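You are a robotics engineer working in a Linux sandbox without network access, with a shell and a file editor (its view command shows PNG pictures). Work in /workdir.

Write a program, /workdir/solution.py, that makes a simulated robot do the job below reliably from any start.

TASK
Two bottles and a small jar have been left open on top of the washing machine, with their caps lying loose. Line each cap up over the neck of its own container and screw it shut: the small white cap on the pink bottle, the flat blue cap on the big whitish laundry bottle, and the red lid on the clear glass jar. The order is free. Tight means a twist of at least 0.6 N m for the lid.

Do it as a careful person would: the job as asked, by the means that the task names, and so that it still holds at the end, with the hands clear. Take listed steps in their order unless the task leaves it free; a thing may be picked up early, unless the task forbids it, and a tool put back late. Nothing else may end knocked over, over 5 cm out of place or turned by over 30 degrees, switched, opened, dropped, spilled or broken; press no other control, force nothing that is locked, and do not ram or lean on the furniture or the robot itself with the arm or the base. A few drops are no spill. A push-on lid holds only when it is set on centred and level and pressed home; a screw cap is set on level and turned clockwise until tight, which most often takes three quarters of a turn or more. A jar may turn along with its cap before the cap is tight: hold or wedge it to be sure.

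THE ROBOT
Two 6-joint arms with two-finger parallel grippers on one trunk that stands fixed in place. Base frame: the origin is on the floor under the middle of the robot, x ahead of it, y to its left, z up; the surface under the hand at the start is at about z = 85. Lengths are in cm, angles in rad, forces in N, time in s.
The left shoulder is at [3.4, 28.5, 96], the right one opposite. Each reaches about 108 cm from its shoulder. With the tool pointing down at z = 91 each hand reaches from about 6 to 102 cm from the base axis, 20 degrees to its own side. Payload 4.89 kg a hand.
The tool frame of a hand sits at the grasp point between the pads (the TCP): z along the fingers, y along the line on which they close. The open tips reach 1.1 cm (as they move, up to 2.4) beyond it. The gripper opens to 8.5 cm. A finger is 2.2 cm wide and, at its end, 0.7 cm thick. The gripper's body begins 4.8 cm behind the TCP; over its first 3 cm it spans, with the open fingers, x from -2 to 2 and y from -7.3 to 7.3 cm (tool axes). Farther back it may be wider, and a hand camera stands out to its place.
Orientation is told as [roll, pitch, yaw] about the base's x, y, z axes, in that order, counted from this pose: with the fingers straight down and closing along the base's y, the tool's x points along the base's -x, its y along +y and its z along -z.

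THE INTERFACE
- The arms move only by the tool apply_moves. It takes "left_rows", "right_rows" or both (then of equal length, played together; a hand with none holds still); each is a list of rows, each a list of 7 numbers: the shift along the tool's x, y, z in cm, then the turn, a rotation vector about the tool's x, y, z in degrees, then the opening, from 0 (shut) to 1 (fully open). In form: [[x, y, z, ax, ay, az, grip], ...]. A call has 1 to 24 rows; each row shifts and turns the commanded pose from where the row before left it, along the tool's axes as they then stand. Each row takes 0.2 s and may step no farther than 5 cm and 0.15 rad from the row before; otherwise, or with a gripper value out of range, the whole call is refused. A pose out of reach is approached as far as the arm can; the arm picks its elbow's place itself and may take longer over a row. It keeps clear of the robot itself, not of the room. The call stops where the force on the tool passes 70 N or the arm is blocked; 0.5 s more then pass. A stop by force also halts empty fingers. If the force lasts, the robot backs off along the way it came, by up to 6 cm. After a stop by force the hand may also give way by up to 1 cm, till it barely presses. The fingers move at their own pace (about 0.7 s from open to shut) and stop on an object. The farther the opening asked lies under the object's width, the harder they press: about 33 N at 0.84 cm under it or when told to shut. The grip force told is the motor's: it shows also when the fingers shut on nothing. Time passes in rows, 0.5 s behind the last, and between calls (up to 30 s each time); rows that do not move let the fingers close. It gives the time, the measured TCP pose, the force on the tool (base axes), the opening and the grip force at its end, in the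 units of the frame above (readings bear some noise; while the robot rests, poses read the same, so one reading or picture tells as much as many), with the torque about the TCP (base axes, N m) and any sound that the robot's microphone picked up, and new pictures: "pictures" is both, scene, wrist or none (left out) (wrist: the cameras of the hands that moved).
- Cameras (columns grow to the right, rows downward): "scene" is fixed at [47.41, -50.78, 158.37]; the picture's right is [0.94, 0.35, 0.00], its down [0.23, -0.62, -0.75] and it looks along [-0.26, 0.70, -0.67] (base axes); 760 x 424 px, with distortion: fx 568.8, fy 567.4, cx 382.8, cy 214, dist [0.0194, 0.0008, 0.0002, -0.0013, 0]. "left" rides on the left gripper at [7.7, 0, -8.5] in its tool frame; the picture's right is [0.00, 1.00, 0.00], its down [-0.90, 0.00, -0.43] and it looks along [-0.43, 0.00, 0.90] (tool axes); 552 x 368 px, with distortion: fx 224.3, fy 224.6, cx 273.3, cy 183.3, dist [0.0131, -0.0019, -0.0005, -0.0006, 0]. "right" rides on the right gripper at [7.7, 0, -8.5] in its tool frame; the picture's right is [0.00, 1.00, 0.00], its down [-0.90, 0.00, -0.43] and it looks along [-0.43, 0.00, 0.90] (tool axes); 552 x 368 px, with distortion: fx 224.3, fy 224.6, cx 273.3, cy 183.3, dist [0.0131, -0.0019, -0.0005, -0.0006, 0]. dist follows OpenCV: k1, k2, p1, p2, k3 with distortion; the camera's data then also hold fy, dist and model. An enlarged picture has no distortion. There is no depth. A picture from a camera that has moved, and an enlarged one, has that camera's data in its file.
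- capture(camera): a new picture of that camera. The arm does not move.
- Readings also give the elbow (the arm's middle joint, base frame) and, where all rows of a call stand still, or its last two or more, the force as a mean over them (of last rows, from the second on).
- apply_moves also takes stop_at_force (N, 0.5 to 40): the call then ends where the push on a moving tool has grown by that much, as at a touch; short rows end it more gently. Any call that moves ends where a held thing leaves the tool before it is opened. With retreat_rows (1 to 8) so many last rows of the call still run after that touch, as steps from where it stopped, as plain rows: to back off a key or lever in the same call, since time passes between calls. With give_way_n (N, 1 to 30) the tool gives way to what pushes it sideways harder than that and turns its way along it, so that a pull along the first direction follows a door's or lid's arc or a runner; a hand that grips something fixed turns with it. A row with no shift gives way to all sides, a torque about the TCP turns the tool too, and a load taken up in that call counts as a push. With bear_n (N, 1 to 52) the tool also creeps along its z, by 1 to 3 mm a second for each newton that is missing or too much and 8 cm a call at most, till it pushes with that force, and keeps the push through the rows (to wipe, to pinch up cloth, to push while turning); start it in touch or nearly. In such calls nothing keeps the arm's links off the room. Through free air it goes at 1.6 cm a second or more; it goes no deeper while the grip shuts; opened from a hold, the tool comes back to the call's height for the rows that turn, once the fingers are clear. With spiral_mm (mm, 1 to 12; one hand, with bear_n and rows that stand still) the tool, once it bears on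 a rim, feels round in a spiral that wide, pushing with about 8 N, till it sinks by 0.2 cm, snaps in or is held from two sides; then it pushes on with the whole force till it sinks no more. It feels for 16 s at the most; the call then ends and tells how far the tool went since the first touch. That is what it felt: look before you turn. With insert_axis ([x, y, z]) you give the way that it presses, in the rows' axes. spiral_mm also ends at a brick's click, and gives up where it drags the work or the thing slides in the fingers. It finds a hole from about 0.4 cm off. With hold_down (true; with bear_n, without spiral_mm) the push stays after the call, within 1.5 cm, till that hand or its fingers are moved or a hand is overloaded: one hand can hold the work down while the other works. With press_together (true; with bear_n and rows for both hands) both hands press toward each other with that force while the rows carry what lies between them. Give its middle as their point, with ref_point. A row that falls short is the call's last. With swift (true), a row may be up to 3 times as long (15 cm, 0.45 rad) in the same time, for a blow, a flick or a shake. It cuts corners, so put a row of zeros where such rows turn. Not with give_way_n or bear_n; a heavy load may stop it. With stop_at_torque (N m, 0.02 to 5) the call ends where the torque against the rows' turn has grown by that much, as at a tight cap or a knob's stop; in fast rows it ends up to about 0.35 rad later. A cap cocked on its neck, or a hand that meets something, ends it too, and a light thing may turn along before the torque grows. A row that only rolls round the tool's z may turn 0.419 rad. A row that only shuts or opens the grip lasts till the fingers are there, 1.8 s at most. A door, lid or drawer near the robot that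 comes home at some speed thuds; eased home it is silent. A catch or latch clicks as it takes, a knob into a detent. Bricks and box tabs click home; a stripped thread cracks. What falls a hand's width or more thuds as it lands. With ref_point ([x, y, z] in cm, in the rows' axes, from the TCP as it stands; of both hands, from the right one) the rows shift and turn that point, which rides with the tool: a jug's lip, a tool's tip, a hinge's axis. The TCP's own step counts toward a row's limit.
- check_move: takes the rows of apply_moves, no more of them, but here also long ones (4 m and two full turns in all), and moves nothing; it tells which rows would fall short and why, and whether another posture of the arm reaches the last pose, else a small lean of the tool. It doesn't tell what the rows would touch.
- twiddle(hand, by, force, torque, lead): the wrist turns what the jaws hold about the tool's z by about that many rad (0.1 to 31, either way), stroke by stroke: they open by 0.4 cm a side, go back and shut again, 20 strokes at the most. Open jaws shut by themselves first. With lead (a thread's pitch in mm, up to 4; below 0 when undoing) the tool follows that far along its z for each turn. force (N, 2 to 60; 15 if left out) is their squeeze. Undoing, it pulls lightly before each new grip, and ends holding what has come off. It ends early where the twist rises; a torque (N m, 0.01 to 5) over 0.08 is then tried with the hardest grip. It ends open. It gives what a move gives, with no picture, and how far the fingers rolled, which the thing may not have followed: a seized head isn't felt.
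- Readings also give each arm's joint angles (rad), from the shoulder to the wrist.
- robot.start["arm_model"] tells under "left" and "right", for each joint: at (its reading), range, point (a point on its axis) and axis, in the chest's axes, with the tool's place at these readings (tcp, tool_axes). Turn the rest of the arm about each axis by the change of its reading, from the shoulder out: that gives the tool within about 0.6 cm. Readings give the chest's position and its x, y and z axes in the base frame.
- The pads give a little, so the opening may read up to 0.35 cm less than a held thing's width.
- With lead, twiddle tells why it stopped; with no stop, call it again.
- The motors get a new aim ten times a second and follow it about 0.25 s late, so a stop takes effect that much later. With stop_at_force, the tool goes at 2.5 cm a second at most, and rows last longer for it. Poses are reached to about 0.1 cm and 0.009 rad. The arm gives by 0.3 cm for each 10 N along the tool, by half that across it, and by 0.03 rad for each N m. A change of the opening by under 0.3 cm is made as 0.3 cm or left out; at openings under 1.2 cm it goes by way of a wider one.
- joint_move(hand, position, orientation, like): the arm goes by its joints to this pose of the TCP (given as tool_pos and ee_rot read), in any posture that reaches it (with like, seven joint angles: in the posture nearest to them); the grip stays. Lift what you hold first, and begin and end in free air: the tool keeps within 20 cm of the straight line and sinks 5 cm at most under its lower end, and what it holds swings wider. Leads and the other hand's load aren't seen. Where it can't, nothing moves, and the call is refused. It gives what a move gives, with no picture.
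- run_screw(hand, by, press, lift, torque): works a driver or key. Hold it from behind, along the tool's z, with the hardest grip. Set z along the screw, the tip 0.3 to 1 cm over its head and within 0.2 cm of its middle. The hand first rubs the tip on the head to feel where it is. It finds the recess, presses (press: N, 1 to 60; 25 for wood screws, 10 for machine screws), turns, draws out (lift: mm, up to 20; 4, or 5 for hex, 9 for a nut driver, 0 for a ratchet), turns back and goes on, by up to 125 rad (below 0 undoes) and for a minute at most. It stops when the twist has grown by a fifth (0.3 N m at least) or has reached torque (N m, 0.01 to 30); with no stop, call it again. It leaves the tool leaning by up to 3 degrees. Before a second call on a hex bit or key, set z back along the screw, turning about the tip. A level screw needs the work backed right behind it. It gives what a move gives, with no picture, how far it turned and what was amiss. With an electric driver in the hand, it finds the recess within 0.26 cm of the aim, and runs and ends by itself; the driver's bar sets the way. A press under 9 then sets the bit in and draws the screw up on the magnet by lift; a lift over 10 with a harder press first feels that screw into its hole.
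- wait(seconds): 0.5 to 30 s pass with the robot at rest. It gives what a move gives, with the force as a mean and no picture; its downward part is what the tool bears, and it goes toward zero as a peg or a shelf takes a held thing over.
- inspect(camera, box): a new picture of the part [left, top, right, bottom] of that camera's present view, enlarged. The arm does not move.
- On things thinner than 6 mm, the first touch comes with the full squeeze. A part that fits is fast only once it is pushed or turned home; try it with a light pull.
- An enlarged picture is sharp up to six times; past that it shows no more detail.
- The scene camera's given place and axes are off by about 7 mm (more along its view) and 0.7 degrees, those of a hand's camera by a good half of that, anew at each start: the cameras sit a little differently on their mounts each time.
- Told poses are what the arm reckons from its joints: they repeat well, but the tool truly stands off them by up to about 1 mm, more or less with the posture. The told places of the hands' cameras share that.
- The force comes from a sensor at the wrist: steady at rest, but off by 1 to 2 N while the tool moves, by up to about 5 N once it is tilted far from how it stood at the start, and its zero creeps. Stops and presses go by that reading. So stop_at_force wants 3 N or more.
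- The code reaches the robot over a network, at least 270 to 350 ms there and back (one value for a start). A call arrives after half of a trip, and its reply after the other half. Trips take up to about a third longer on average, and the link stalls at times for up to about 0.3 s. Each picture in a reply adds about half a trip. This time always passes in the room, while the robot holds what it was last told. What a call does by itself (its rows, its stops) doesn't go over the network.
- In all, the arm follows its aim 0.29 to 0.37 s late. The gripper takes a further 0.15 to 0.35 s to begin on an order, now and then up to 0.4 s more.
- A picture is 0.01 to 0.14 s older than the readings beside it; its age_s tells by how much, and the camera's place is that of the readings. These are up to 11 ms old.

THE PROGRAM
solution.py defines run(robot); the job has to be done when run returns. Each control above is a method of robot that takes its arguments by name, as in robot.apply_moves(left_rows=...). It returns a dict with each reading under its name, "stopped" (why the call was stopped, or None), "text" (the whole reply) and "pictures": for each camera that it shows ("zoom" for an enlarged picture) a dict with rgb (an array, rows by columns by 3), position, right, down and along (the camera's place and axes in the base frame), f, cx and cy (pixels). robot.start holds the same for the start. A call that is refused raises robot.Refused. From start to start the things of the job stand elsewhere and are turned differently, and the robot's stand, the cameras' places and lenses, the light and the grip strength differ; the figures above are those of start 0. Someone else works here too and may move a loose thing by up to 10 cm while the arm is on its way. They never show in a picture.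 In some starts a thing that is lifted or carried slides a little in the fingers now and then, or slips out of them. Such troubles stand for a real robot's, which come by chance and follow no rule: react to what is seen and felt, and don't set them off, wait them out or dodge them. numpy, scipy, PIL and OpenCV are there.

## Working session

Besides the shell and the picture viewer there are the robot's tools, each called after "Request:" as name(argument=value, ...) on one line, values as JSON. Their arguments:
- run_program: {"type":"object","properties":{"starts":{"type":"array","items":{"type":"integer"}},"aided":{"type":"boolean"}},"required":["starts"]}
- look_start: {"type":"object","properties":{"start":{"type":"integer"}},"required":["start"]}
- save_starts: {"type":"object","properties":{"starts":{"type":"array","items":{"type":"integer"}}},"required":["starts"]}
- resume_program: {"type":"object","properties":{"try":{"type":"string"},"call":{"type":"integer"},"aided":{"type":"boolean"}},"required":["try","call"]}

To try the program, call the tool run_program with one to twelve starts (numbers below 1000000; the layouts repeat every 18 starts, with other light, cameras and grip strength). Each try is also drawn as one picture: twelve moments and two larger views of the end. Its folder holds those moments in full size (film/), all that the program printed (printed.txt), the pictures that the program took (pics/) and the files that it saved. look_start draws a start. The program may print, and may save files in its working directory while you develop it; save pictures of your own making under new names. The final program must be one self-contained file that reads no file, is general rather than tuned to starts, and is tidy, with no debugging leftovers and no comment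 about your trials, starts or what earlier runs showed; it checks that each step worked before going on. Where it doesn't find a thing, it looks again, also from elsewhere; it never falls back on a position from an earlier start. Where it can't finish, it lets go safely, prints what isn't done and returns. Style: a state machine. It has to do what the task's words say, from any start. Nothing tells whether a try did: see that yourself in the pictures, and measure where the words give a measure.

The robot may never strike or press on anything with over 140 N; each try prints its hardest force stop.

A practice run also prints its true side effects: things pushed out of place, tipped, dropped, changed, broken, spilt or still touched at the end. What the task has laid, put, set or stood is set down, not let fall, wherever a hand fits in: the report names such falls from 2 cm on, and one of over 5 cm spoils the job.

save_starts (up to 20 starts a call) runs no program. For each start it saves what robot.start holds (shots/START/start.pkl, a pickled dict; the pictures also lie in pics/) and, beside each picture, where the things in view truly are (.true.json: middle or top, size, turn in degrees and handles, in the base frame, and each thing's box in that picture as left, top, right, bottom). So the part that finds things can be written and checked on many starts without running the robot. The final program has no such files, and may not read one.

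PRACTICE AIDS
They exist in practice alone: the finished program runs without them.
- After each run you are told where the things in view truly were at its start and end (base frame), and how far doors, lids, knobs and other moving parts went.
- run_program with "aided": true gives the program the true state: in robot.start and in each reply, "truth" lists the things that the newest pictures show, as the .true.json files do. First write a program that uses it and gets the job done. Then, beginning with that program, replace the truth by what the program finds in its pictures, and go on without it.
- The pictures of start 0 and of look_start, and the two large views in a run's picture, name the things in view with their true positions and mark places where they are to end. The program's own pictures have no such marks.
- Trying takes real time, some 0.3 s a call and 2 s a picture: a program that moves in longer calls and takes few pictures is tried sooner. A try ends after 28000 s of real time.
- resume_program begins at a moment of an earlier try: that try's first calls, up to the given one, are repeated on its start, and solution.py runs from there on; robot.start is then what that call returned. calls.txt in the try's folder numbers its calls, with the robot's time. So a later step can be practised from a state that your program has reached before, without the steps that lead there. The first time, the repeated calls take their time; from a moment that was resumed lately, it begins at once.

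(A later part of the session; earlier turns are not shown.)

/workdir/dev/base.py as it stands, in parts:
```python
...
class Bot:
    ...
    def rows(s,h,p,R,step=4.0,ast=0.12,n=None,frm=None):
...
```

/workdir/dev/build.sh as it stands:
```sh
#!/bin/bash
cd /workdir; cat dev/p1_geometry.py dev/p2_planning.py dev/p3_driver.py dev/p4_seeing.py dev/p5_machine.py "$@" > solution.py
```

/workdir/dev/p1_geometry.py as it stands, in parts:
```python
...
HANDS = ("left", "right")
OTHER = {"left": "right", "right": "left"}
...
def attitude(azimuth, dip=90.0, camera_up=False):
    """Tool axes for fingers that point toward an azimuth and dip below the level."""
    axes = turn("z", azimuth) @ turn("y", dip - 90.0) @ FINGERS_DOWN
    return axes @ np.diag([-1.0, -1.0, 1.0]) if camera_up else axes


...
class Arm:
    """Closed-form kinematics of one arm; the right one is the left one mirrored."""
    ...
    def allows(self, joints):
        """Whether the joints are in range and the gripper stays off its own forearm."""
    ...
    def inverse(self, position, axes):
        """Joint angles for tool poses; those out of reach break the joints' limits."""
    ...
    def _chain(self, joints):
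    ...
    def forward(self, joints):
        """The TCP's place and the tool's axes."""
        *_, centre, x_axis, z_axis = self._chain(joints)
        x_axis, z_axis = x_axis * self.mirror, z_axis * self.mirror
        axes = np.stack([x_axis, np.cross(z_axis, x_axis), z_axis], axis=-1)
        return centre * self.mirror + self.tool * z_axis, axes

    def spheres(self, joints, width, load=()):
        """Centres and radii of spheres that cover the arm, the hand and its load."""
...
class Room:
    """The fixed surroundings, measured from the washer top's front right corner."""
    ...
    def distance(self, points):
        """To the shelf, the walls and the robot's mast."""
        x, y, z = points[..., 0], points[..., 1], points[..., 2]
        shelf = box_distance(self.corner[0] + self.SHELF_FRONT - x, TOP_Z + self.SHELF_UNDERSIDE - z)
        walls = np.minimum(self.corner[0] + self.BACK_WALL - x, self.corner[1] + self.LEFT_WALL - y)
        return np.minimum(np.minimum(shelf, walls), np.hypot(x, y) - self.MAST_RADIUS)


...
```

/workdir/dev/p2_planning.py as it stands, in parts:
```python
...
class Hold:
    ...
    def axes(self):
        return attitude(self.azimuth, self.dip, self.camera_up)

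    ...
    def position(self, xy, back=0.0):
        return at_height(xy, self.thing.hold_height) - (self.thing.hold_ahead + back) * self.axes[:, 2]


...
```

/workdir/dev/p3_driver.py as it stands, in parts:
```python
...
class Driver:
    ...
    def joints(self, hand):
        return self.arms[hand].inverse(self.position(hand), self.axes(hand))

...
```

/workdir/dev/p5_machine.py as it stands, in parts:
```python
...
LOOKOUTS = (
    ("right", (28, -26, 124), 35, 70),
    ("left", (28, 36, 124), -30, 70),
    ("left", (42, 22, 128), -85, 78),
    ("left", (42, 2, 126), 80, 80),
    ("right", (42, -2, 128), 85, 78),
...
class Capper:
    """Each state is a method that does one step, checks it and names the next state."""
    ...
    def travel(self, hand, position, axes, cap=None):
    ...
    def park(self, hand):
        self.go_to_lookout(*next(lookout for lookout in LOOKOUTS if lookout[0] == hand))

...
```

```bash
cd /workdir/runs/011_start4; ls | head; grep -v "find r=\|inspect\|capture" log.txt | cut -c1-330 | sed -n '1,140p'
```

```text
calls.txt
film
film.png
log.txt
pics
printed.txt
solution.py
SURVEY
  #1 t=2.7 l n=9  p=[27.96, 36.04, 123.98] yaw=0 F=[-0.6, -0.2, -0.1] T=[0.04, -0.06, 0.01] w=8.53
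     truth pink [46.4, 22.4, 92.4] yaw 28.0 tilt 0
     truth laun [60.3, -1.9, 94.9] yaw 68.0 tilt 0
     truth jar [59.9, 13.9, 88.0] yaw -147.0 tilt 0
     truth red [46.3, -15.0, 85.6] yaw -90.0 tilt 0
     truth white [47.3, -2.0, 85.8] yaw -90.0 tilt 0
  #2 t=4.9 l n=6  p=[28.11, 35.96, 124.06] yaw=-30 F=[-0.8, 0.1, -0.1] T=[-0.01, -0.12, -0.01] w=8.53
  #3 t=7.5 r n=7  p=[27.99, -25.97, 124.01] yaw=35 F=[1.2, -1.0, 0.4] T=[0.12, 0.16, 0.03] w=8.53
  #23 t=21.0 l n=9  p=[41.93, 21.98, 128.02] yaw=-85 F=[-0.2, -0.1, 0.0] T=[0.02, -0.01, 0.03] w=8.53
     truth blue [47.3, 13.0, 85.8] yaw -90.0 tilt 0
  #35 t=32.8 l n=23  p=[42.01, 2.04, 126.09] yaw=80 F=[-0.3, 0.1, 0.7] T=[-0.02, -0.03, -0.01] w=8.53
  #45 t=42.9 l n=19  p=[28.2, 36.01, 124.16] yaw=-30 F=[-0.5, -0.1, 0.1] T=[0.03, -0.06, 0.02] w=8.53
  #46 t=46.1 r n=11  p=[41.94, -1.98, 128.09] yaw=85 F=[0.6, -1.1, 0.8] T=[0.14, 0.08, 0.01] w=8.53
  #55 t=56.6 r n=23  p=[42.0, 15.99, 125.97] yaw=-80 F=[-0.4, -0.6, -0.3] T=[0.09, -0.07, 0.01] w=8.53
  #64 t=64.9 r n=11  p=[39.97, 7.95, 126.03] yaw=-0 F=[-0.5, 0.0, 0.3] T=[0.01, -0.08, -0.02] w=8.53
  #68 t=70.5 r n=14  p=[28.1, -26.04, 124.06] yaw=35 F=[0.6, 0.7, 0.6] T=[-0.11, 0.11, -0.04] w=8.53
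  #69 t=73.9 l n=12  p=[39.83, 10.01, 121.98] yaw=-0 F=[-0.7, 0.2, 0.6] T=[-0.01, -0.07, -0.01] w=8.53
  #72 t=77.0 l n=5  p=[45.98, 0.01, 116.0] yaw=-0 F=[0.4, -0.1, 0.1] T=[0.02, 0.08, 0.02] w=8.53
  #73 t=79.0 l n=5  p=[46.01, 0.02, 116.05] yaw=-20 F=[0.0, -0.1, -0.4] T=[0.02, -0.03, -0.02] w=8.53
  #76 t=85.0 l n=18  p=[28.05, 36.06, 123.97] yaw=-30 F=[0.2, 0.4, -0.3] T=[-0.06, 0.04, -0.04] w=8.53
   {'blue ': [47.3, 12.95], 'white': [47.23, -2.07], 'pink ': [46.46, 22.4], 'red l': [46.22, -15.03], 'jar': [59.94, 13.82], 'laund': [53.29, 6.02], 'dosin': [70.19, -13.19]} [ 26.   -23.25]
CHOOSE
  t=85 #76 cap pink  l az8 dip20 [46.5 22.4]->[46.5 22.4] [210, -120] cpu=1
HOLD
  #77 t=89.3 l n=12  p=[38.16, 21.33, 101.72] yaw=-30 F=[-0.5, 0.2, -0.1] T=[-0.04, -0.04, 0.0] w=8.53
  #78 t=92.1 l n=9  p=[38.31, 21.36, 101.88] yaw=8 F=[-0.6, -0.7, -0.1] T=[0.04, -0.06, 0.04] w=8.53
  #79 t=93.7 l n=3  p=[38.26, 21.38, 95.76] yaw=8 F=[-0.6, -0.3, 0.1] T=[0.01, -0.05, -0.01] w=8.53
  #80 t=95.0 l n=1  p=[38.26, 21.36, 95.76] yaw=8 F=[-0.8, -0.5, 0.3] T=[0.02, -0.02, 0.02] w=8.03
  #81 t=100.7 r n=23  p=[44.98, 24.96, 108.8] yaw=120 F=[0.4, -1.5, 0.4] T=[0.24, 0.04, -0.01] w=8.53
  #83 t=102.4 l n=1  p=[38.02, 21.35, 95.78] yaw=6 F=[-0.5, -0.9, 0.1] T=[0.05, -0.03, 0.07] w=8.03
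  #84 t=103.6 l n=1  p=[37.96, 21.47, 95.83] yaw=8 F=[-0.9, -0.9, -0.2] T=[0.03, -0.07, 0.06] w=8.03
  #85 t=108.0 l n=17 {'stop_at_force': 12} p=[45.42, 22.45, 93.12] yaw=8 F=[-1.2, -0.7, 0.0] T=[0.01, -0.05, 0.02] w=8.03
  #86 t=110.5 l n=1  p=[45.42, 22.42, 93.12] yaw=9 F=[-1.3, -0.6, 0.0] T=[0.0, -0.08, 0.04] w=5.28
CARRY
FETCH
  #88 t=112.8 r n=1  p=[45.01, 24.95, 108.77] yaw=120 F=[0.2, -1.2, 0.5] T=[0.19, 0.01, -0.01] w=5.25
  #89 t=117.1 r n=16  p=[37.97, 1.99, 96.99] yaw=7 F=[-0.1, -0.3, -0.1] T=[0.06, -0.01, 0.01] w=5.25
  #90 t=118.9 r n=4  p=[47.26, -2.08, 90.59] yaw=8 F=[-0.5, -1.3, 0.1] T=[0.18, -0.09, 0.01] w=5.25
  #92 t=120.6 r n=1  p=[47.34, -1.81, 90.62] yaw=8 F=[-0.4, -1.6, 0.3] T=[0.23, -0.07, -0.01] w=5.25
  #93 t=123.0 r n=7 {'stop_at_force': 8} p=[47.31, -1.86, 87.65] yaw=8 F=[-0.1, -0.4, 0.9] T=[0.06, -0.03, -0.01] w=5.19
  #94 t=125.2 r n=1  p=[47.3, -1.86, 87.61] yaw=8 F=[-0.2, -0.6, 0.3] T=[0.08, -0.05, 0.01] w=3.13
  #95 t=126.8 r n=3  p=[47.33, -1.85, 90.66] yaw=8 F=[0.0, -0.4, -0.4] T=[0.06, 0.0, -0.01] w=3.13
     truth white [47.3, -1.9, 88.9] yaw -91.0 tilt 0
SET_ON
  #96 t=128.8 r n=4  p=[37.93, 1.92, 96.96] yaw=8 F=[-0.5, -0.7, -0.1] T=[0.11, -0.07, -0.02] w=3.13
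     truth white [37.9, 1.9, 95.2] yaw -91.0 tilt 0
  #97 t=134.6 r n=24  p=[45.31, 12.04, 103.56] yaw=-179 F=[-0.6, -1.2, -0.5] T=[0.17, -0.08, -0.01] w=3.13
     truth white [45.3, 12.0, 101.8] yaw 83.0 tilt 0
  #98 t=136.3 r n=4  p=[46.18, 13.62, 104.51] yaw=-150 F=[0.6, -1.1, -0.7] T=[0.15, 0.06, 0.0] w=3.13
     truth white [46.2, 13.6, 102.7] yaw 112.0 tilt 0
  #99 t=138.1 r n=4  p=[46.24, 22.54, 104.43] yaw=-150 F=[0.1, -1.5, 0.8] T=[0.22, -0.02, -0.02] w=3.13
     truth pink [46.4, 22.6, 92.4] yaw 28.0 tilt 0
     truth white [46.2, 22.6, 102.6] yaw 112.0 tilt 0
  #101 t=140.2 r n=2  p=[46.44, 22.68, 103.0] yaw=-150 F=[0.3, -1.2, 0.6] T=[0.19, 0.03, -0.01] w=3.13
     truth white [46.5, 22.7, 101.2] yaw 112.0 tilt 0
  #102 t=141.3 r n=1  p=[46.53, 22.64, 103.08] yaw=-150 F=[0.3, -1.3, 0.0] T=[0.19, 0.03, -0.01] w=3.13
  #103 t=143.2 r n=8 {'stop_at_force': 4} p=[46.49, 22.56, 102.38] yaw=-150 F=[0.5, -0.5, 2.0] T=[0.13, 0.04, 0.01] w=3.13 STOP stopped in row 5 (right hand): the force on the tool changed by as muc
     truth white [46.5, 22.6, 100.6] yaw 112.0 tilt 0
  #104 t=161.4 r n=3 {'bear_n': 10, 'spiral_mm': 6} p=[46.21, 22.62, 101.47] yaw=-151 F=[1.7, -1.4, 7.0] T=[0.11, -0.16, -0.04] w=3.13 ['the right tool went since the first touch: [-0.24, 0.04, 0.01]']
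     truth white [46.2, 22.6, 99.7] yaw 111.0 tilt 0
RUN_DOWN
  #105 t=163.4 r n=1  p=[46.24, 22.59, 101.47] yaw=-151 F=[-0.1, -0.4, 0.4] T=[0.05, -0.02, 0.0] w=4.44
  #106 t=164.6 r n=1  p=[46.13, 22.51, 101.05] yaw=-150 F=[-0.4, 0.3, 0.6] T=[-0.04, -0.07, 0.0] w=4.44
  #107 t=165.8 r n=1  p=[46.21, 22.48, 101.39] yaw=-150 F=[0.0, -0.3, 0.4] T=[0.05, 0.0, 0.0] w=4.44
  #108 t=168.3 r n=1  p=[46.2, 22.49, 101.4] yaw=-150 F=[-0.2, 0.3, 0.3] T=[0.05, 0.01, 0.0] w=3.13
  #109 t=174.1 r n=24 {'bear_n': 8, 'stop_at_torque': 0.25} p=[46.35, 22.51, 101.21] yaw=30 F=[2.8, 1.2, 8.7] T=[0.19, -0.26, 0.02] w=3.13
     truth white [46.3, 22.4, 99.5] yaw -69.0 tilt 0
   turned 180
RUN_DOWN
  #110 t=176.5 r n=1  p=[46.36, 22.55, 101.22] yaw=30 F=[-0.5, -0.9, -0.4] T=[0.14, -0.07, 0.0] w=4.44
     truth white [46.3, 22.6, 99.5] yaw -69.0 tilt 1
  #111 t=182.3 r n=24  p=[46.1, 22.31, 100.67] yaw=-158 F=[0.2, -1.3, 0.5] T=[0.17, 0.02, -0.01] w=4.44
  #112 t=183.5 r n=1  p=[46.09, 22.33, 100.67] yaw=-150 F=[-0.9, -0.7, 0.5] T=[0.09, -0.12, 0.0] w=4.44
  #113 t=184.7 r n=1  p=[46.15, 22.5, 101.28] yaw=-150 F=[-0.4, -0.3, -0.7] T=[0.05, -0.08, 0.0] w=4.44
  #114 t=185.9 r n=1  p=[46.25, 22.39, 101.24] yaw=-150 F=[-0.2, -0.6, 0.4] T=[0.09, -0.04, 0.0] w=4.44
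  #115 t=188.2 r n=1  p=[46.23, 22.43, 101.27] yaw=-150 F=[-0.4, 0.8, 0.1] T=[0.23, 0.07, 0.01] w=3.13
  #116 t=191.5 r n=24 {'bear_n': 8, 'stop_at_torque': 0.25} p=[46.25, 22.58, 101.2] yaw=128 F=[-0.5, 0.1, -0.3] T=[0.34, -0.05, -0.33] w=3.13 STOP stopped in row 13 (right hand): the torque grew by the amount asked; t
   turned 262
TIGHTEN
  #117 t=193.1 r n=1  p=[46.26, 22.58, 101.2] yaw=129 F=[-0.1, -1.1, 0.2] T=[0.17, -0.02, -0.01] w=4.44
  #118 t=196.3 r n=11  p=[46.24, 22.49, 101.15] yaw=-150 F=[0.0, -1.4, -0.1] T=[0.22, -0.01, -0.01] w=4.44
  #119 t=197.9 r n=1  p=[46.25, 22.47, 101.15] yaw=-150 F=[0.0, -1.7, 0.0] T=[0.09, -0.09, 0.0] w=3.13
  #120 t=201.1 r n=24 {'bear_n': 8, 'stop_at_torque': 0.78} p=[46.19, 22.44, 101.13] yaw=-166 F=[0.7, -1.1, 0.2] T=[0.11, 0.02, -0.04] w=3.13 STOP stopped in row 7 (right hand): the torque grew by the amount asked; th
     truth pink [46.2, 22.4, 92.4] yaw 22.0 tilt 0
     truth white [46.2, 22.4, 99.4] yaw -165.0 tilt 0
   turned 278
LET_GO
  #121 t=202.7 r n=1  p=[46.19, 22.45, 101.14] yaw=-166 F=[0.6, -0.7, 0.1] T=[0.1, 0.08, 0.0] w=4.44
  #122 t=204.2 r n=3  p=[46.21, 22.43, 104.13] yaw=-166 F=[0.1, -0.9, -0.6] T=[0.12, 0.01, -0.01] w=4.44
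  #123 t=209.7 r n=22  p=[27.97, -16.87, 123.97] yaw=35 F=[1.0, -0.7, 0.4] T=[0.08, 0.15, 0.02] w=4.44
  #124 t=211.5 r n=4  p=[27.9, -25.96, 124.03] yaw=35 F=[0.7, -0.3, 0.4] T=[0.02, 0.09, 0.0] w=4.44
  #125 t=213.3 r n=1  p=[27.91, -25.97, 124.05] yaw=35 F=[-0.5, -0.7, 0.4] T=[0.07, -0.05, -0.01] w=8.53
  #126 t=215.1 l n=1  p=[45.4, 22.37, 93.15] yaw=6 F=[-0.7, -0.3, 0.0] T=[0.01, -0.05, -0.04] w=8.03
  #127 t=217.4 l n=7  p=[37.92, 21.48, 95.78] yaw=8 F=[-0.1, -0.6, 0.0] T=[0.03, -0.03, 0.02] w=8.09
  #128 t=222.3 l n=17  p=[38.3, 31.29, 117.45] yaw=-30 F=[-0.4, 0.0, -0.1] T=[0.02, -0.08, -0.01] w=8.03 STOP stopped in row 17 (left hand): the arm was blocked; the commanded pose ['the left forearm leant on something, up to 45 N', 'stops so far: 1']
  !! Trouble('the left hand did not get to its place (stopped in row 17 (left hand): the arm was blocked; the commanded pose is now the measured one)')
RECOVER
  #129 t=224.4 l n=5  p=[28.02, 35.92, 123.99] yaw=-30 F=[0.3, 0.1, 0.1] T=[0.0, 0.06, -0.04] w=8.03 ['stops so far: 1']
  #130 t=226.0 l n=1  p=[28.0, 35.94, 124.01] yaw=-30 F=[0.4, 0.0, -0.1] T=[0.01, 0.05, -0.04] w=8.53 ['stops so far: 1']
SURVEY
  #144 t=236.2 l n=9  p=[42.01, 22.02, 128.08] yaw=-85 F=[0.3, -0.1, 0.1] T=[0.04, 0.06, 0.01] w=8.53 ['stops so far: 1']
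  #149 t=243.9 l n=23  p=[41.98, 1.99, 131.98] yaw=80 F=[-0.4, -0.3, 0.7] T=[0.04, 0.0, -0.02] w=8.53 ['stops so far: 1']
  #150 t=245.5 l n=3  p=[42.02, 1.99, 126.05] yaw=80 F=[-0.2, -0.2, 1.2] T=[0.01, 0.0, 0.01] w=8.53 ['stops so far: 1']
  #153 t=251.5 l n=19  p=[27.89, 35.91, 123.89] yaw=-30 F=[0.2, 0.1, 0.2] T=[0.01, 0.05, -0.03] w=8.53 ['stops so far: 1']
   {'dosin': [70.08, -13.08], 'blue ': [47.28, 12.93], 'red l': [46.2, -15.03], 'pink ': [46.21, 22.37], 'jar': [59.97, 13.76], 'laund': [53.09, 6.38]} [ 26.   -23.25]
CHOOSE
  t=252 #153 shift laund l az-22 dip30 [53.1  6.4]->[51.9 -0.5] [] cpu=0
HOLD
  #154 t=256.5 l n=19  p=[40.38, 11.74, 104.11] yaw=-22 F=[0.2, -0.5, -0.4] T=[0.01, 0.0, -0.01] w=8.53 ['stops so far: 1']
  #155 t=258.1 l n=3  p=[46.76, 8.93, 100.11] yaw=-23 F=[-0.3, 0.2, 0.1] T=[-0.02, -0.01, -0.04] w=8.53 ['stops so far: 1']
  #156 t=262.3 r n=15  p=[52.55, 5.57, 114.19] yaw=60 F=[0.4, -2.2, 0.2] T=[0.25, 0.05, 0.04] w=8.53 ['stops so far: 1']
  #158 t=266.4 r n=13  p=[52.12, 6.8, 114.27] yaw=-30 F=[-0.5, -0.6, -0.2] T=[0.09, -0.12, 0.02] w=8.53 ['stops so far: 1']
  !! Trouble('the laundry bottle is not where it was')
RECOVER
  #160 t=271.2 r n=16  p=[27.9, -25.85, 123.96] yaw=35 F=[1.4, -1.2, 0.3] T=[0.17, 0.2, 0.05] w=8.53 ['stops so far: 1']
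  #161 t=276.1 l n=19  p=[26.01, 30.02, 125.99] yaw=-30 F=[0.3, 0.3, -0.4] T=[-0.02, 0.07, -0.05] w=8.53 ['stops so far: 1']
  #162 t=277.3 l n=3  p=[26.57, 31.4, 125.47] yaw=-30 F=[0.3, 0.0, -0.2] T=[-0.01, 0.04, -0.02] w=8.53 ["left hand out of reach, approached as far as the arm can: row 1 (row 1: the arm would meet the robot's body; short by 0.7 cm and 0.0 rad)", 'stops so far: 1']
  !! Trouble('the left hand did not get to its place (it fell short)')
RECOVER
  #163 t=278.5 l n=2  p=[26.59, 31.43, 125.49] yaw=-30 F=[0.1, -0.1, -0.2] T=[0.01, 0.01, -0.01] w=8.53 ["left hand out of reach, approached as far as the arm can: row 1 (row 1: the arm would meet the robot's body; short by 2.5 cm and 0.0 rad)", 'stops so far: 1']
  !! Trouble('the left hand did not get to its place (it fell short)')
RECOVER
  #164 t=279.8 l n=2  p=[26.59, 31.43, 125.5] yaw=-30 F=[0.1, 0.0, -0.2] T=[0.0, 0.01, -0.01] w=8.53 ["left hand out of reach, approached as far as the arm can: row 1 (row 1: the arm would meet the robot's body; short by 2.5 cm and 0.0 rad)", 'stops so far: 1']
  !! Trouble('the left hand did not get to its place (it fell short)')
RECOVER
  #165 t=281.0 l n=2  p=[26.59, 31.43, 125.49] yaw=-30 F=[0.1, -0.3, -0.2] T=[0.04, 0.01, 0.0] w=8.53 ["left hand out of reach, approached as far as the arm can: row 1 (row 1: the arm would meet the robot's body; short by 2.5 cm and 0.0 rad)", 'stops so far: 1']
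  !! Trouble('the left hand did not get to its place (it fell short)')
RECOVER
  #166 t=282.2 l n=2  p=[26.59, 31.43, 125.5] yaw=-30 F=[0.0, 0.1, -0.2] T=[-0.01, -0.01, -0.02] w=8.53 ["left hand out of reach, approached as far as the arm can: row 1 (row 1: the arm would meet the robot's body; short by 2.5 cm and 0.0 rad)", 'stops so far: 1']
  !! Trouble('the left hand did not get to its place (it fell short)')
RECOVER
  #167 t=283.4 l n=2  p=[26.59, 31.43, 125.49] yaw=-30 F=[0.1, 0.1, -0.1] T=[-0.02, 0.01, -0.02] w=8.53 ["left hand out of reach, approached as far as the arm can: row 1 (row 1: the arm would meet the robot's body; short by 2.5 cm and 0.0 rad)", 'stops so far: 1']
  !! Trouble('the left hand did not get to its place (it fell short)')
RECOVER
  #168 t=284.6 l n=2  p=[26.59, 31.43, 125.49] yaw=-30 F=[0.3, -0.1, -0.1] T=[0.01, 0.02, -0.02] w=8.53 ["left hand out of reach, approached as far as the arm can: row 1 (row 1: the arm would meet the robot's body; short by 2.5 cm and 0.0 rad)", 'stops so far: 1']
  !! Trouble('the left hand did not get to its place (it fell short)')
RECOVER
  #169 t=285.8 l n=2  p=[26.59, 31.43, 125.5] yaw=-30 F=[0.2, -0.1, -0.1] T=[0.01, 0.03, -0.02] w=8.53 ["left hand out of reach, approached as far as the arm can: row 1 (row 1: the arm would meet the robot's body; short by 2.5 cm and 0.0 rad)", 'stops so far: 1']
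  !! Trouble('the left hand did not get to its place (it fell short)')
```

View /workdir/runs/011_start4/film.png

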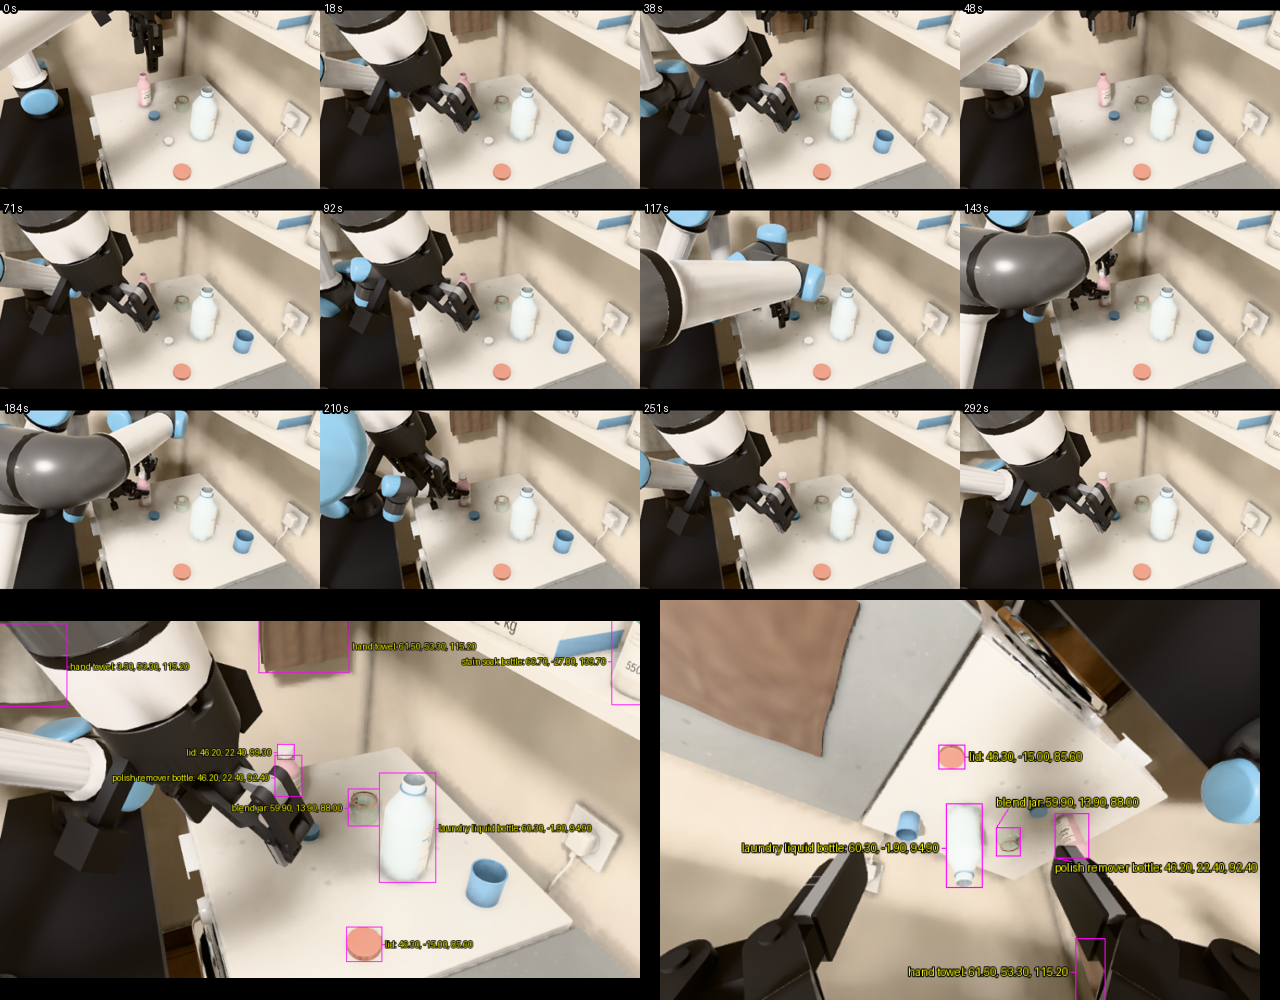

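```bash
cd /workdir/runs; for s in 1 4 5; do echo "== $s"; grep -B1 "leant\|out of reach\|left the tool\|blocked" 011_start$s/log.txt | grep "^  #" | sed -e 's/F=\[[^]]*\] T=\[[^]]*\]//' -e 's/; the commanded pose.*\[/ [/' | cut -c1-330 | awk '!seen[substr($0,index($0,"p="),14)]++' | head -24; done; head -c 1500 011_start4/calls.txt
```

```text
== 1
  #216 t=352.3 r n=24  p=[38.5, 12.74, 100.39] yaw=167  w=0.76 STOP stopped in row 18 (right hand): the held thing left the tool; the comm ['heard: thud']
  #220 t=363.4 r n=1  p=[27.99, -25.95, 124.0] yaw=35  w=8.48
  #221 t=366.3 l n=13  p=[40.48, 32.47, 116.75] yaw=16  w=8.08 STOP stopped in row 10 (left hand): the arm was blocked ['the left upper arm leant on something, up to 93 N', 'stops so far: 1']
  #222 t=368.6 l n=13  p=[43.28, 34.76, 116.64] yaw=-3  w=8.08 STOP stopped in row 4 (left hand): the arm was blocked ['the left forearm leant on something, up to 80 N', 'hardest press of base, trunk or arm so far: 65 N', 'stops so far: 2']
  #477 t=745.9 l n=13  p=[41.68, 31.75, 116.52] yaw=16  w=7.96 STOP stopped in row 10 (left hand): the arm was blocked ['the left upper arm leant on something, up to 97 N', 'hardest press of base, trunk or arm so far: 65 N', 'stops so far: 3']
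  #582 t=937.8 l n=7  p=[39.09, 26.88, 95.83] yaw=15  w=8.08 ['hardest press of base, trunk or arm so far: 65 N', 'stops so far: 3']
  #583 t=941.4 l n=13  p=[41.7, 31.73, 116.42] yaw=16  w=8.08 STOP stopped in row 10 (left hand): the arm was blocked ['the left upper arm leant on something, up to 87 N', 'hardest press of base, trunk or arm so far: 65 N', 'stops so far: 4']
  #697 t=1135.2 l n=15  p=[28.62, 31.43, 110.59] yaw=-19  w=8.52 ["left hand out of reach, approached as far as the arm can: row 14 (row 14: the arm would meet the robot's body; short by 1.2 cm and 0.122 rad)", 'hardest press of base, trunk or arm so far: 65 N', 'stops so far: 4']
  #698 t=1136.4 l n=5  p=[28.65, 31.65, 111.0] yaw=-19  w=8.52 ["left hand out of reach, approached as far as the arm can: row 1 (row 1: the arm would meet the robot's body; short by 2.4 cm and 0.052 rad)", 'hardest press of base, trunk or arm so far: 65 N', 'stops so far: 4']
  #699 t=1137.6 l n=5  p=[28.74, 31.84, 111.5] yaw=-20  w=8.52 ["left hand out of reach, approached as far as the arm can: row 1 (row 1: the arm would meet the robot's body; short by 2.2 cm and 0.052 rad)", 'hardest press of base, trunk or arm so far: 65 N', 'stops so far: 4']
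  #700 t=1138.8 l n=5  p=[28.72, 32.12, 112.13] yaw=-20  w=8.52 ["left hand out of reach, approached as far as the arm can: row 1 (row 1: the arm would meet the robot's body; short by 2.0 cm and 0.052 rad)", 'hardest press of base, trunk or arm so far: 65 N', 'stops so far: 4']
  #701 t=1140.0 l n=5  p=[28.74, 32.34, 112.53] yaw=-20  w=8.52 ["left hand out of reach, approached as far as the arm can: row 1 (row 1: the arm would meet the robot's body; short by 2.1 cm and 0.052 rad)", 'hardest press of base, trunk or arm so far: 65 N', 'stops so far: 4']
== 4
  #127 t=217.4 l n=7  p=[37.92, 21.48, 95.78] yaw=8  w=8.09
  #128 t=222.3 l n=17  p=[38.3, 31.29, 117.45] yaw=-30  w=8.03 STOP stopped in row 17 (left hand): the arm was blocked ['the left forearm leant on something, up to 45 N', 'stops so far: 1']
  #161 t=276.1 l n=19  p=[26.01, 30.02, 125.99] yaw=-30  w=8.53 ['stops so far: 1']
  #162 t=277.3 l n=3  p=[26.57, 31.4, 125.47] yaw=-30  w=8.53 ["left hand out of reach, approached as far as the arm can: row 1 (row 1: the arm would meet the robot's body; short by 0.7 cm and 0.0 rad)", 'stops so far: 1']
  #163 t=278.5 l n=2  p=[26.59, 31.43, 125.49] yaw=-30  w=8.53 ["left hand out of reach, approached as far as the arm can: row 1 (row 1: the arm would meet the robot's body; short by 2.5 cm and 0.0 rad)", 'stops so far: 1']
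== 5
  #84 t=104.1 r n=11  p=[49.8, 16.0, 96.94] yaw=-23  w=6.44
  #85 t=105.5 r n=3  p=[47.07, 17.34, 93.07] yaw=-23  w=6.44 ['right hand out of reach, approached as far as the arm can: row 2 (row 2: the arm would meet the other arm; short by 0.5 cm and 0.0 rad)']
  #90 t=117.3 r n=1  p=[27.94, -26.02, 124.07] yaw=35  w=8.53
  #91 t=121.7 l n=17  p=[41.97, 19.61, 122.76] yaw=-7  w=8.53 STOP stopped in row 14 (left hand): the arm was blocked ['the left upper arm leant on something, up to 51 N', 'hardest press of base, trunk or arm so far: 49 N', 'stops so far: 1']
  #176 t=268.8 l n=22  p=[46.36, 37.06, 111.05] yaw=39  w=8.53 STOP stopped in row 12 (left hand): the arm was blocked ['the left forearm leant on something, up to 32 N', 'hardest press of base, trunk or arm so far: 49 N', 'stops so far: 2']
  #177 t=271.7 l n=10  p=[28.0, 35.95, 123.95] yaw=-30  w=8.53 ['the left forearm leant on something, up to 7 N', 'hardest press of base, trunk or arm so far: 49 N', 'stops so far: 2']
1 2.7 s apply_moves
2 4.9 s apply_moves
3 7.5 s apply_moves
4 7.8 s capture
5 8.4 s inspect
6 8.9 s inspect
7 9.5 s inspect
8 10.1 s inspect
9 10.6 s inspect
10 11.2 s inspect
11 11.7 s inspect
12 12.3 s inspect
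13 12.8 s inspect
14 13.4 s inspect
15 13.9 s capture
16 14.5 s inspect
17 15.0 s inspect
18 15.6 s inspect
19 16.2 s inspect
20 16.7 s inspect
21 17.3 s inspect
22 17.9 s inspect
23 21.0 s apply_moves
24 21.3 s capture
25 21.8 s inspect
26 22.4 s inspect
27 22.9 s inspect
28 23.5 s inspect
29 24.1 s inspect
30 24.7 s inspect
31 25.3 s inspect
32 25.9 s inspect
33 26.5 s inspect
34 27.0 s inspect
35 32.8 s apply_moves
36 33.2 s capture
37 33.7 s inspect
38 34.3 s inspect
39 34.9 s inspect
40 35.5 s inspect
41 36.1 s inspect
42 36.7 s inspect
43 37.3 s inspect
44 37.9 s inspect
45 42.9 s apply_moves
46 46.1 s apply_moves
47 46.4 s capture
48 47.0 s inspect
49 47.6 s inspect
50 48.2 s inspect
51 48.9 s inspect
52 49.5 s inspect
53 50.1 s inspect
54 50.7 s inspect
55 56.6 s apply_moves
56 57.0 s capture
57 57.5 s inspect
58 58.1 s inspect
59 58.8 s inspect
60 59.5 s inspect
61 60.1 s inspect
62 60.7 s inspect
63 61.3 s inspect
64 64.9 s apply_moves
65 65.2 s capture
66 65.8 s inspect
67 66.3 s inspect
68 70.5 s apply_moves
69 73.9 s apply_moves
70 74.2 s capture
71 74.8 s inspect
72 77.0 s apply_moves
73 79.0 s apply_moves
74 79.3 s capture
75 80.0 s inspect
76 85.0 s apply_moves
77 89.3 s apply_moves
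78 92.1 s apply_moves
79 93.7 s apply_moves
80 95.0 s apply_moves
81 1
```

```bash
cd /workdir; cat > dev/lib.py <<'EOF'
import pickle,sys,json,time,glob,types
exec(''.join(open(f'/workdir/dev/{n}.py').read() for n in ('p1_geometry','p2_planning','p3_driver','p4_seeing','p5_machine')))
np.set_printoptions(precision=2,suppress=True,linewidth=200)
def start(s): return pickle.load(open(f'/workdir/shots/{s%18}/start.pkl','rb'))
EOF
cat > v/a.py <<'EOF'
exec(open('dev/lib.py').read())
for s,p,az,dips,c in ((1,[40.48,32.47,116.75],15,(20,),(26,-18)),(1,[41.68,31.75,116.52],15,(20,),(26,-18)),(4,[38.3,31.29,117.45],-30,(20,45,70),(26,-23)),(5,[41.97,19.61,122.76],-7,(20,),(26,-18))):
    A=Arm('left',start(s))
    for d in dips:
        j=A.inverse(np.array(p),attitude(az,d)); ch=A._chain(j); b=A.spheres(j,8.)
        g=Room(np.array(c)).distance(b[0])-b[1]
        print(s,d,j,'elbow',ch[1],ch[1]-13.8*ch[0],'fore',ch[2],'centre',ch[4],g.min().round(1),g.argmin())
st=start(1); print(st['arm_model']['left']['range'])
import json
for f in sorted(glob.glob('shots/1/pics/*.true.json')):
    print(f,[ (t['name'],t['centre'],t['size']) for t in (lambda d:d if isinstance(d,list) else d.get('things',d))(json.load(open(f))) if t['centre'][0]<30])
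EOF
python3 v/a.py; ls runs/011_start1/film runs/011_start1/pics | head -30
```

```text
1 20 [ 0.15 -0.65  2.59  3.14  1.95  0.15] elbow [-19.29  45.75 129.97] [-21.32  32.1  129.97] fore [ 16.83  40.38 115.73] centre [ 18.51  26.58 125.03] 5.0 8
1 20 [ 0.18 -0.57  2.57  3.19  1.98  0.16] elbow [-16.67  46.13 131.73] [-19.15  32.55 131.73] fore [ 18.44  39.71 115.52] centre [ 19.71  25.86 124.8 ] 4.7 8
4 20 [-1.62 -1.15  2.16  0.03  0.66 -2.66] elbow [  8.04   3.24 113.31] [ 21.82   3.96 113.31] fore [  6.29  36.45 134.05] centre [ 19.38  42.7  125.73] -0.6 8
4 45 [-0.74 -0.98  2.24  1.55  0.83 -1.15] elbow [-20.1   18.07 119.51] [-10.77   7.9  119.51] fore [  7.36  43.25 131.69] centre [ 23.48  39.85 134.57] 2.3 6
4 70 [-0.29 -0.65  2.02  1.61  1.32 -0.78] elbow [-18.77  34.71 129.76] [-14.87  21.47 129.76] fore [ 18.04  45.54 137.76] centre [ 31.13  35.43 140.2 ] -0.2 19
5 20 [ 0.37 -0.53  2.39  3.07  1.81  0.09] elbow [-14.06  49.83 132.64] [-19.08  36.98 132.64] fore [ 20.99  36.14 121.68] centre [ 19.39  22.38 131.04] 0.9 8
[[-2.96706, 2.96706], [-1.65806, 1.95477], [0.0, 0.0], [0.03491, 2.86234], [-1.15192, 4.76475], [-2.96706, 2.96706], [-3.05433, 3.05433]]
shots/1/pics/000_left.true.json []
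shots/1/pics/000_right.true.json []
shots/1/pics/000_scene.true.json []
runs/011_start1/film:
00_0s.png
01_39s.png
02_80s.png
03_124s.png
04_184s.png
05_269s.png
06_381s.png
07_531s.png
08_740s.png
09_868s.png
10_1021s.png
11_1140s.png

runs/011_start1/pics:
000_left.json
000_left.png
000_right.json
000_right.png
000_scene.json
000_scene.png
005_right.json
005_right.png
006_zoom.json
006_zoom.png
007_zoom.json
007_zoom.png
008_zoom.json
008_zoom.png
009_zoom.json
```

View /workdir/runs/011_start1/film.png

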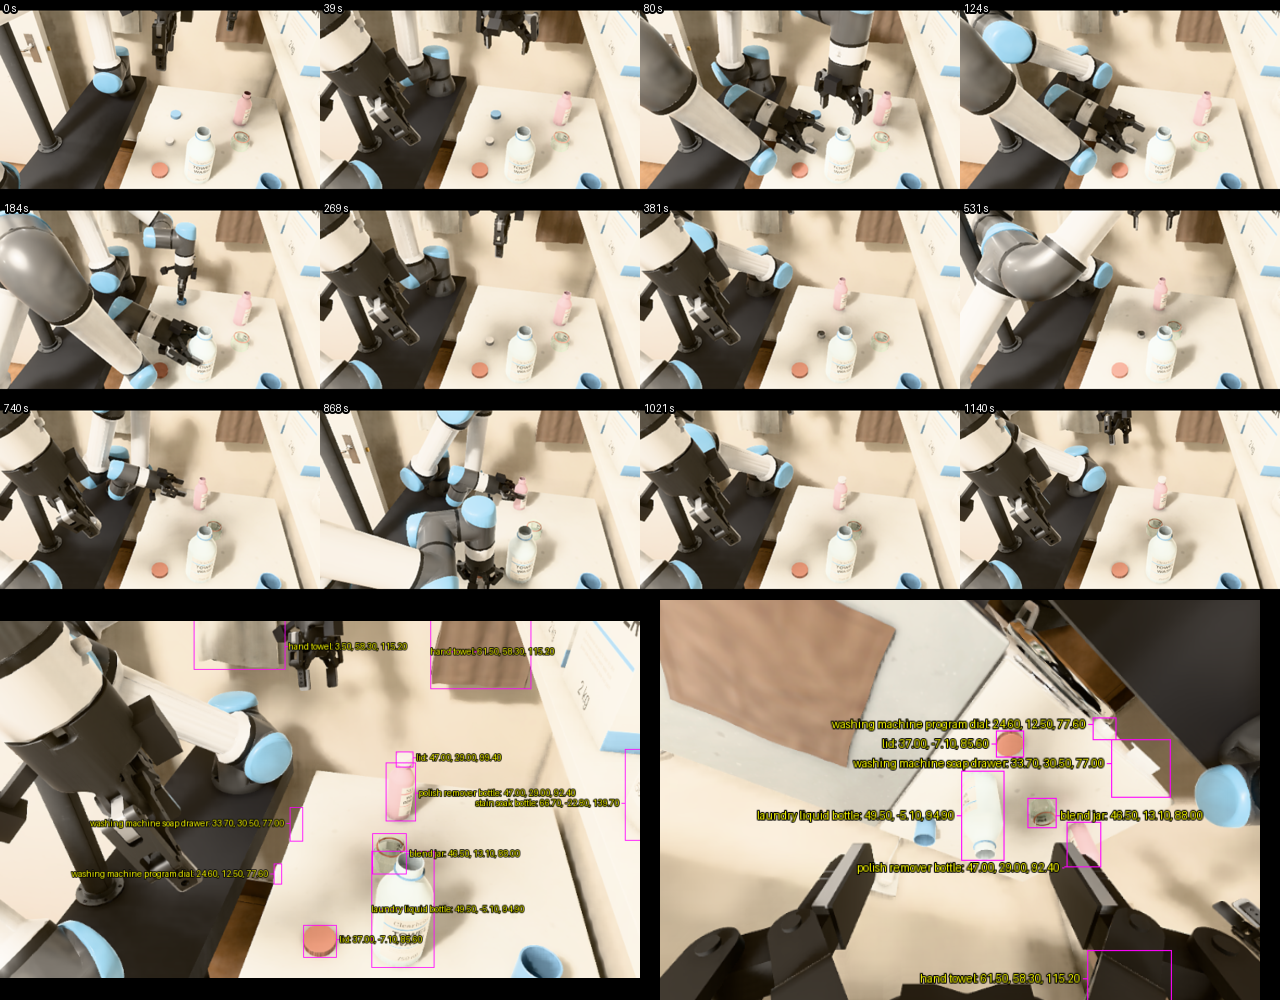

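```bash
cd /workdir; cat > v/probe.py <<'EOF'

def run(robot):
    C=Capper(robot); d=C.driver
    C.park('left'); C.park('right')
    for hand,p,az,dip in (('right',(30,0,122),130,25),('right',(30,14,122),150,25),('left',(30,0,122),-130,25),('left',(30,-10,122),-160,25),('left',(34,20,124),110,25)):
        C.park(OTHER[hand])
        try:
            C.travel(hand,np.array(p,float),attitude(az,dip))
        except Trouble as e:
            print(hand,p,e); continue
        r=robot.capture(camera=hand)
        print(hand,p,[(t['name'],t['centre'],t['size']) for t in r.get('truth',[]) if t['centre'][0]<20])
EOF
dev/build.sh v/probe.py
cat > v/a.py <<'EOF'
exec(open('dev/lib.py').read())
st=start(1); A={h:Arm(h,st) for h in HANDS}
for h,p,az,d in LOOKOUTS+(('right',(30,0,122),130,25),('right',(30,14,122),150,25),('left',(30,0,122),-130,25),('left',(30,-10,122),-160,25),('left',(34,20,124),110,25)):
    j=A[h].inverse(np.array(p,float),attitude(az,d)); b=A[h].spheres(j,8.5); g=Room(np.array((26,-23))).distance(b[0])-b[1]
    print(h,p,az,d,A[h].allows(j),j,'back',(b[0][:,0]-b[1]).min().round(1),g.min().round(1),g.argmin())
print(A['left'].base)
EOF
python3 v/a.py
```

```text
right (28, -26, 124) 35 70 True [-0.15 -0.81  1.88  1.33  1.33 -0.73] back -30.4 17.4 1
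left (28, 36, 124) -30 70 True [-0.98 -0.92  1.81  0.91  1.22 -1.5 ] back -18.1 -4.5 6
left (42, 22, 128) -85 78 True [ 0.04 -0.25  1.45  1.23  1.36 -1.44] back -11.2 3.4 8
left (42, 2, 126) 80 80 True [0.66 0.19 1.05 1.15 1.73 2.06] back -6.4 8.4 8
right (42, -2, 128) 85 78 True [ 0.51  0.02  1.24  1.38  1.4  -0.97] back -6.6 10.3 38
right (42, 16, 126) -80 80 False [0.87 0.77 0.12 0.78 1.7  2.27] back -5.2 6.9 6
right (40, 8, 126) 0 74 True [0.83 0.18 1.15 1.52 1.78 0.81] back -8.5 16.3 6
left (40, 10, 122) 0 90 True [ 0.46 -0.09  1.46  1.37  1.57  0.46] back -10.1 2.1 8
left (46, 0, 116) -20 62 True [ 0.63 -0.04  1.75  2.19  1.7   0.25] back -10.1 2.7 8
right (46, 20, 116) 20 62 True [0.9  0.37 1.26 2.06 1.82 0.49] back -7.9 11.0 6
right (30, 0, 122) 130 25 True [ 0.29 -0.07  1.64  0.85  0.59 -2.37] back -7.4 10.2 29
right (30, 14, 122) 150 25 True [ 0.59  0.35  1.14  0.73  0.62 -2.43] back -4.2 4.2 19
left (30, 0, 122) -130 25 True [ 0.29 -0.07  1.63  0.85  0.59 -2.37] back -7.3 2.9 8
left (30, -10, 122) -160 25 True [ 0.57  0.4   1.04  0.53  0.77 -2.64] back -3.5 2.0 19
left (34, 20, 124) 110 25 True [0.63 0.24 1.18 0.37 2.1  2.87] back -5.6 9.2 19
[ 5.98 41.99 96.01]
```

Request:
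run_program(starts=[1], aided=true)

```text
start 1: the program crashed; ended at 12 s after 5 calls; force stops 0; side effects: none; picture: runs/012_start1/film.png
truly, at the start (base frame, cm): polish remover bottle middle [64.0, 22.5, 92.4], turned 71.0 degrees; laundry liquid bottle middle [49.1, -5.4, 94.9], turned 18.0 degrees; blend jar middle [63.2, 9.5, 88.0], turned 126.0 degrees; hand towel middle [61.5, 58.3, 115.2], its own corners [[51.1, 57.0, 103.3], [72.0, 56.3, 104.3], [70.9, 60.2, 103.7], [50.6, 58.9, 104.8]], 8% lying open; wash powder box middle [67.9, 12.9, 140.5], turned -89.0 degrees; wash powder box middle [67.9, -5.6, 140.5], turned -89.0 degrees; stain soak bottle middle [66.7, -22.8, 139.7], turned -82.0 degrees; lid middle [38.0, 20.9, 85.8], turned -90.0 degrees; lid middle [37.0, -7.1, 85.6], turned -90.0 degrees; lid middle [38.0, 5.9, 85.8], turned -90.0 degrees
truly, at the end (base frame, cm): polish remover bottle middle [64.0, 22.5, 92.4], turned 71.0 degrees; laundry liquid bottle middle [49.1, -5.4, 94.9], turned 18.0 degrees; blend jar middle [63.2, 9.5, 88.0], turned 126.0 degrees; hand towel middle [3.5, 58.3, 115.2], its own corners [[-7.7, 56.7, 104.1], [13.1, 56.9, 103.8], [13.8, 59.7, 104.1], [-6.1, 59.7, 103.9]], 8% lying open; lid middle [38.0, 5.9, 85.8], turned -90.0 degrees; lid middle [37.0, -7.1, 85.6], turned -90.0 degrees; hand towel middle [61.5, 58.3, 115.2], its own corners [[51.1, 57.0, 103.3], [72.0, 56.3, 104.3], [70.9, 60.2, 103.7], [50.6, 58.9, 104.8]], 8% lying open; lid middle [38.0, 20.9, 85.8], turned -90.0 degrees; wash powder box middle [67.9, -5.6, 140.5], turned -89.0 degrees; wash powder box middle [67.9, 12.9, 140.5], turned -89.0 degrees
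Traceback (most recent call last):
  File "solution.py", line 1388, in run
    print(hand,p,[(t['name'],t['centre'],t['size']) for t in r.get('truth',[]) if t['centre'][0]<20])
                                         ~^^^^^^^^
KeyError: 'size'
```

```bash
cd /workdir; cat > v/probe.py <<'EOF'

def run(robot):
    import pickle
    C=Capper(robot); d=C.driver; rng=np.random.default_rng(0); out=[]
    C.travel('left',np.array([40,24,126.]),attitude(0)); C.travel('right',np.array([36,-34,124.]),attitude(0))
    for hand in HANDS:
        arm=d.arms[hand]; n=0
        if hand=='right':
            C.travel('left',np.array([40,40,124.]),attitude(0)); C.travel('right',np.array([40,-22,126.]),attitude(0))
        while n<(110 if hand=='left' else 60):
            p=rng.uniform([20,-25,88],[55,45,130])*arm.mirror; R=attitude(rng.uniform(-180,180),rng.uniform(10,90),rng.random()<.3)
            j0=d.joints(hand); j1=arm.inverse(p,R)
            if not arm.allows(j1): continue
            b=arm.spheres(j1,8.5)
            if (np.hypot(b[0][:,0],b[0][:,1])-b[1]).min()>9 and (b[0][:,2]-b[1]).min()>84 and n%4: continue
            J=np.linspace(j0,j1,25)[1:]; P,Rs=arm.forward(J); pos,ax,rows=d.position(hand),d.axes(hand),[]
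            for a,bb in zip(P,Rs):
                rows.append([*map(float,ax.T@(a-pos)),*map(float,Rotation.from_matrix(ax.T@bb).as_rotvec(degrees=True)),1.0]); pos,ax=a,bb
            try: r=robot.check_move(**{hand+'_rows':rows})
            except robot.Refused as e: print(e); continue
            n+=1; out.append((hand,J,d.joints(OTHER[hand]),r['text']))
    pickle.dump(out,open('chk.pkl','wb')); print(out[0][3]); print(out[1][3])
    C.travel('left',np.array([36,36,124.]),attitude(0)); C.travel('right',np.array([36,-34,124.]),attitude(0))
    for hand,p,az,dip in (('right',(30,0,122),130,25),('right',(30,14,122),150,25),('left',(30,0,122),-130,25),('left',(34,20,124),110,25)):
        o=OTHER[hand]; C.travel(o,np.array([40,40,124.])*d.arms[o].mirror,attitude(0))
        try:
            C.travel(hand,np.array(p,float),attitude(az,dip))
        except Trouble as e:
            print(hand,p,e); continue
        r=robot.capture(camera=hand)
        print(hand,p,[(t['name'],t['centre']) for t in r.get('truth',[]) if t['centre'][0]<20])
EOF
dev/build.sh v/probe.py
```

```text
(no output)
```

Request:
run_program(starts=[1], aided=true)

```text
start 1: the program ran to its end; ended at 103 s after 188 calls; force stops 0; side effects: none; picture: runs/013_start1/film.png
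truly, at the start (base frame, cm): polish remover bottle middle [64.0, 22.5, 92.4], turned 71.0 degrees; laundry liquid bottle middle [49.1, -5.4, 94.9], turned 18.0 degrees; blend jar middle [63.2, 9.5, 88.0], turned 126.0 degrees; hand towel middle [61.5, 58.3, 115.2], its own corners [[51.1, 57.0, 103.3], [72.0, 56.3, 104.3], [70.9, 60.2, 103.7], [50.6, 58.9, 104.8]], 8% lying open; wash powder box middle [67.9, 12.9, 140.5], turned -89.0 degrees; wash powder box middle [67.9, -5.6, 140.5], turned -89.0 degrees; stain soak bottle middle [66.7, -22.8, 139.7], turned -82.0 degrees; lid middle [38.0, 20.9, 85.8], turned -90.0 degrees; lid middle [37.0, -7.1, 85.6], turned -90.0 degrees; lid middle [38.0, 5.9, 85.8], turned -90.0 degrees
truly, at the end (base frame, cm): polish remover bottle middle [64.0, 22.5, 92.4], turned 71.0 degrees; laundry liquid bottle middle [49.1, -5.4, 94.9], turned 18.0 degrees; blend jar middle [63.2, 9.5, 88.0], turned 126.0 degrees; stain soak bottle middle [66.7, -22.8, 139.7], turned -82.0 degrees; lid middle [38.0, 20.9, 85.8], turned -90.0 degrees; wash powder box middle [67.9, 12.9, 140.5], turned -89.0 degrees; lid middle [38.0, 5.9, 85.8], turned -90.0 degrees; used towel middle [49.1, -49.1, 85.3], its own corners [[32.2, -34.7, 85.3], [34.6, -64.8, 85.4], [65.0, -63.0, 85.3], [62.5, -32.8, 85.4]], 100% lying open
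truly, parts that move: washing machine program dial turns from 0 (shut) to 315 (open) degrees: 0 at the start, 0 to 0 on the way, 0 at the end
every row is in reach
every row is in reach
right (30, 0, 122) [('hand towel', [3.5, 58.3, 115.2])]
right (30, 14, 122) [('hand towel', [3.5, 58.3, 115.2])]
left (30, 0, 122) []
left (34, 20, 124) []
```

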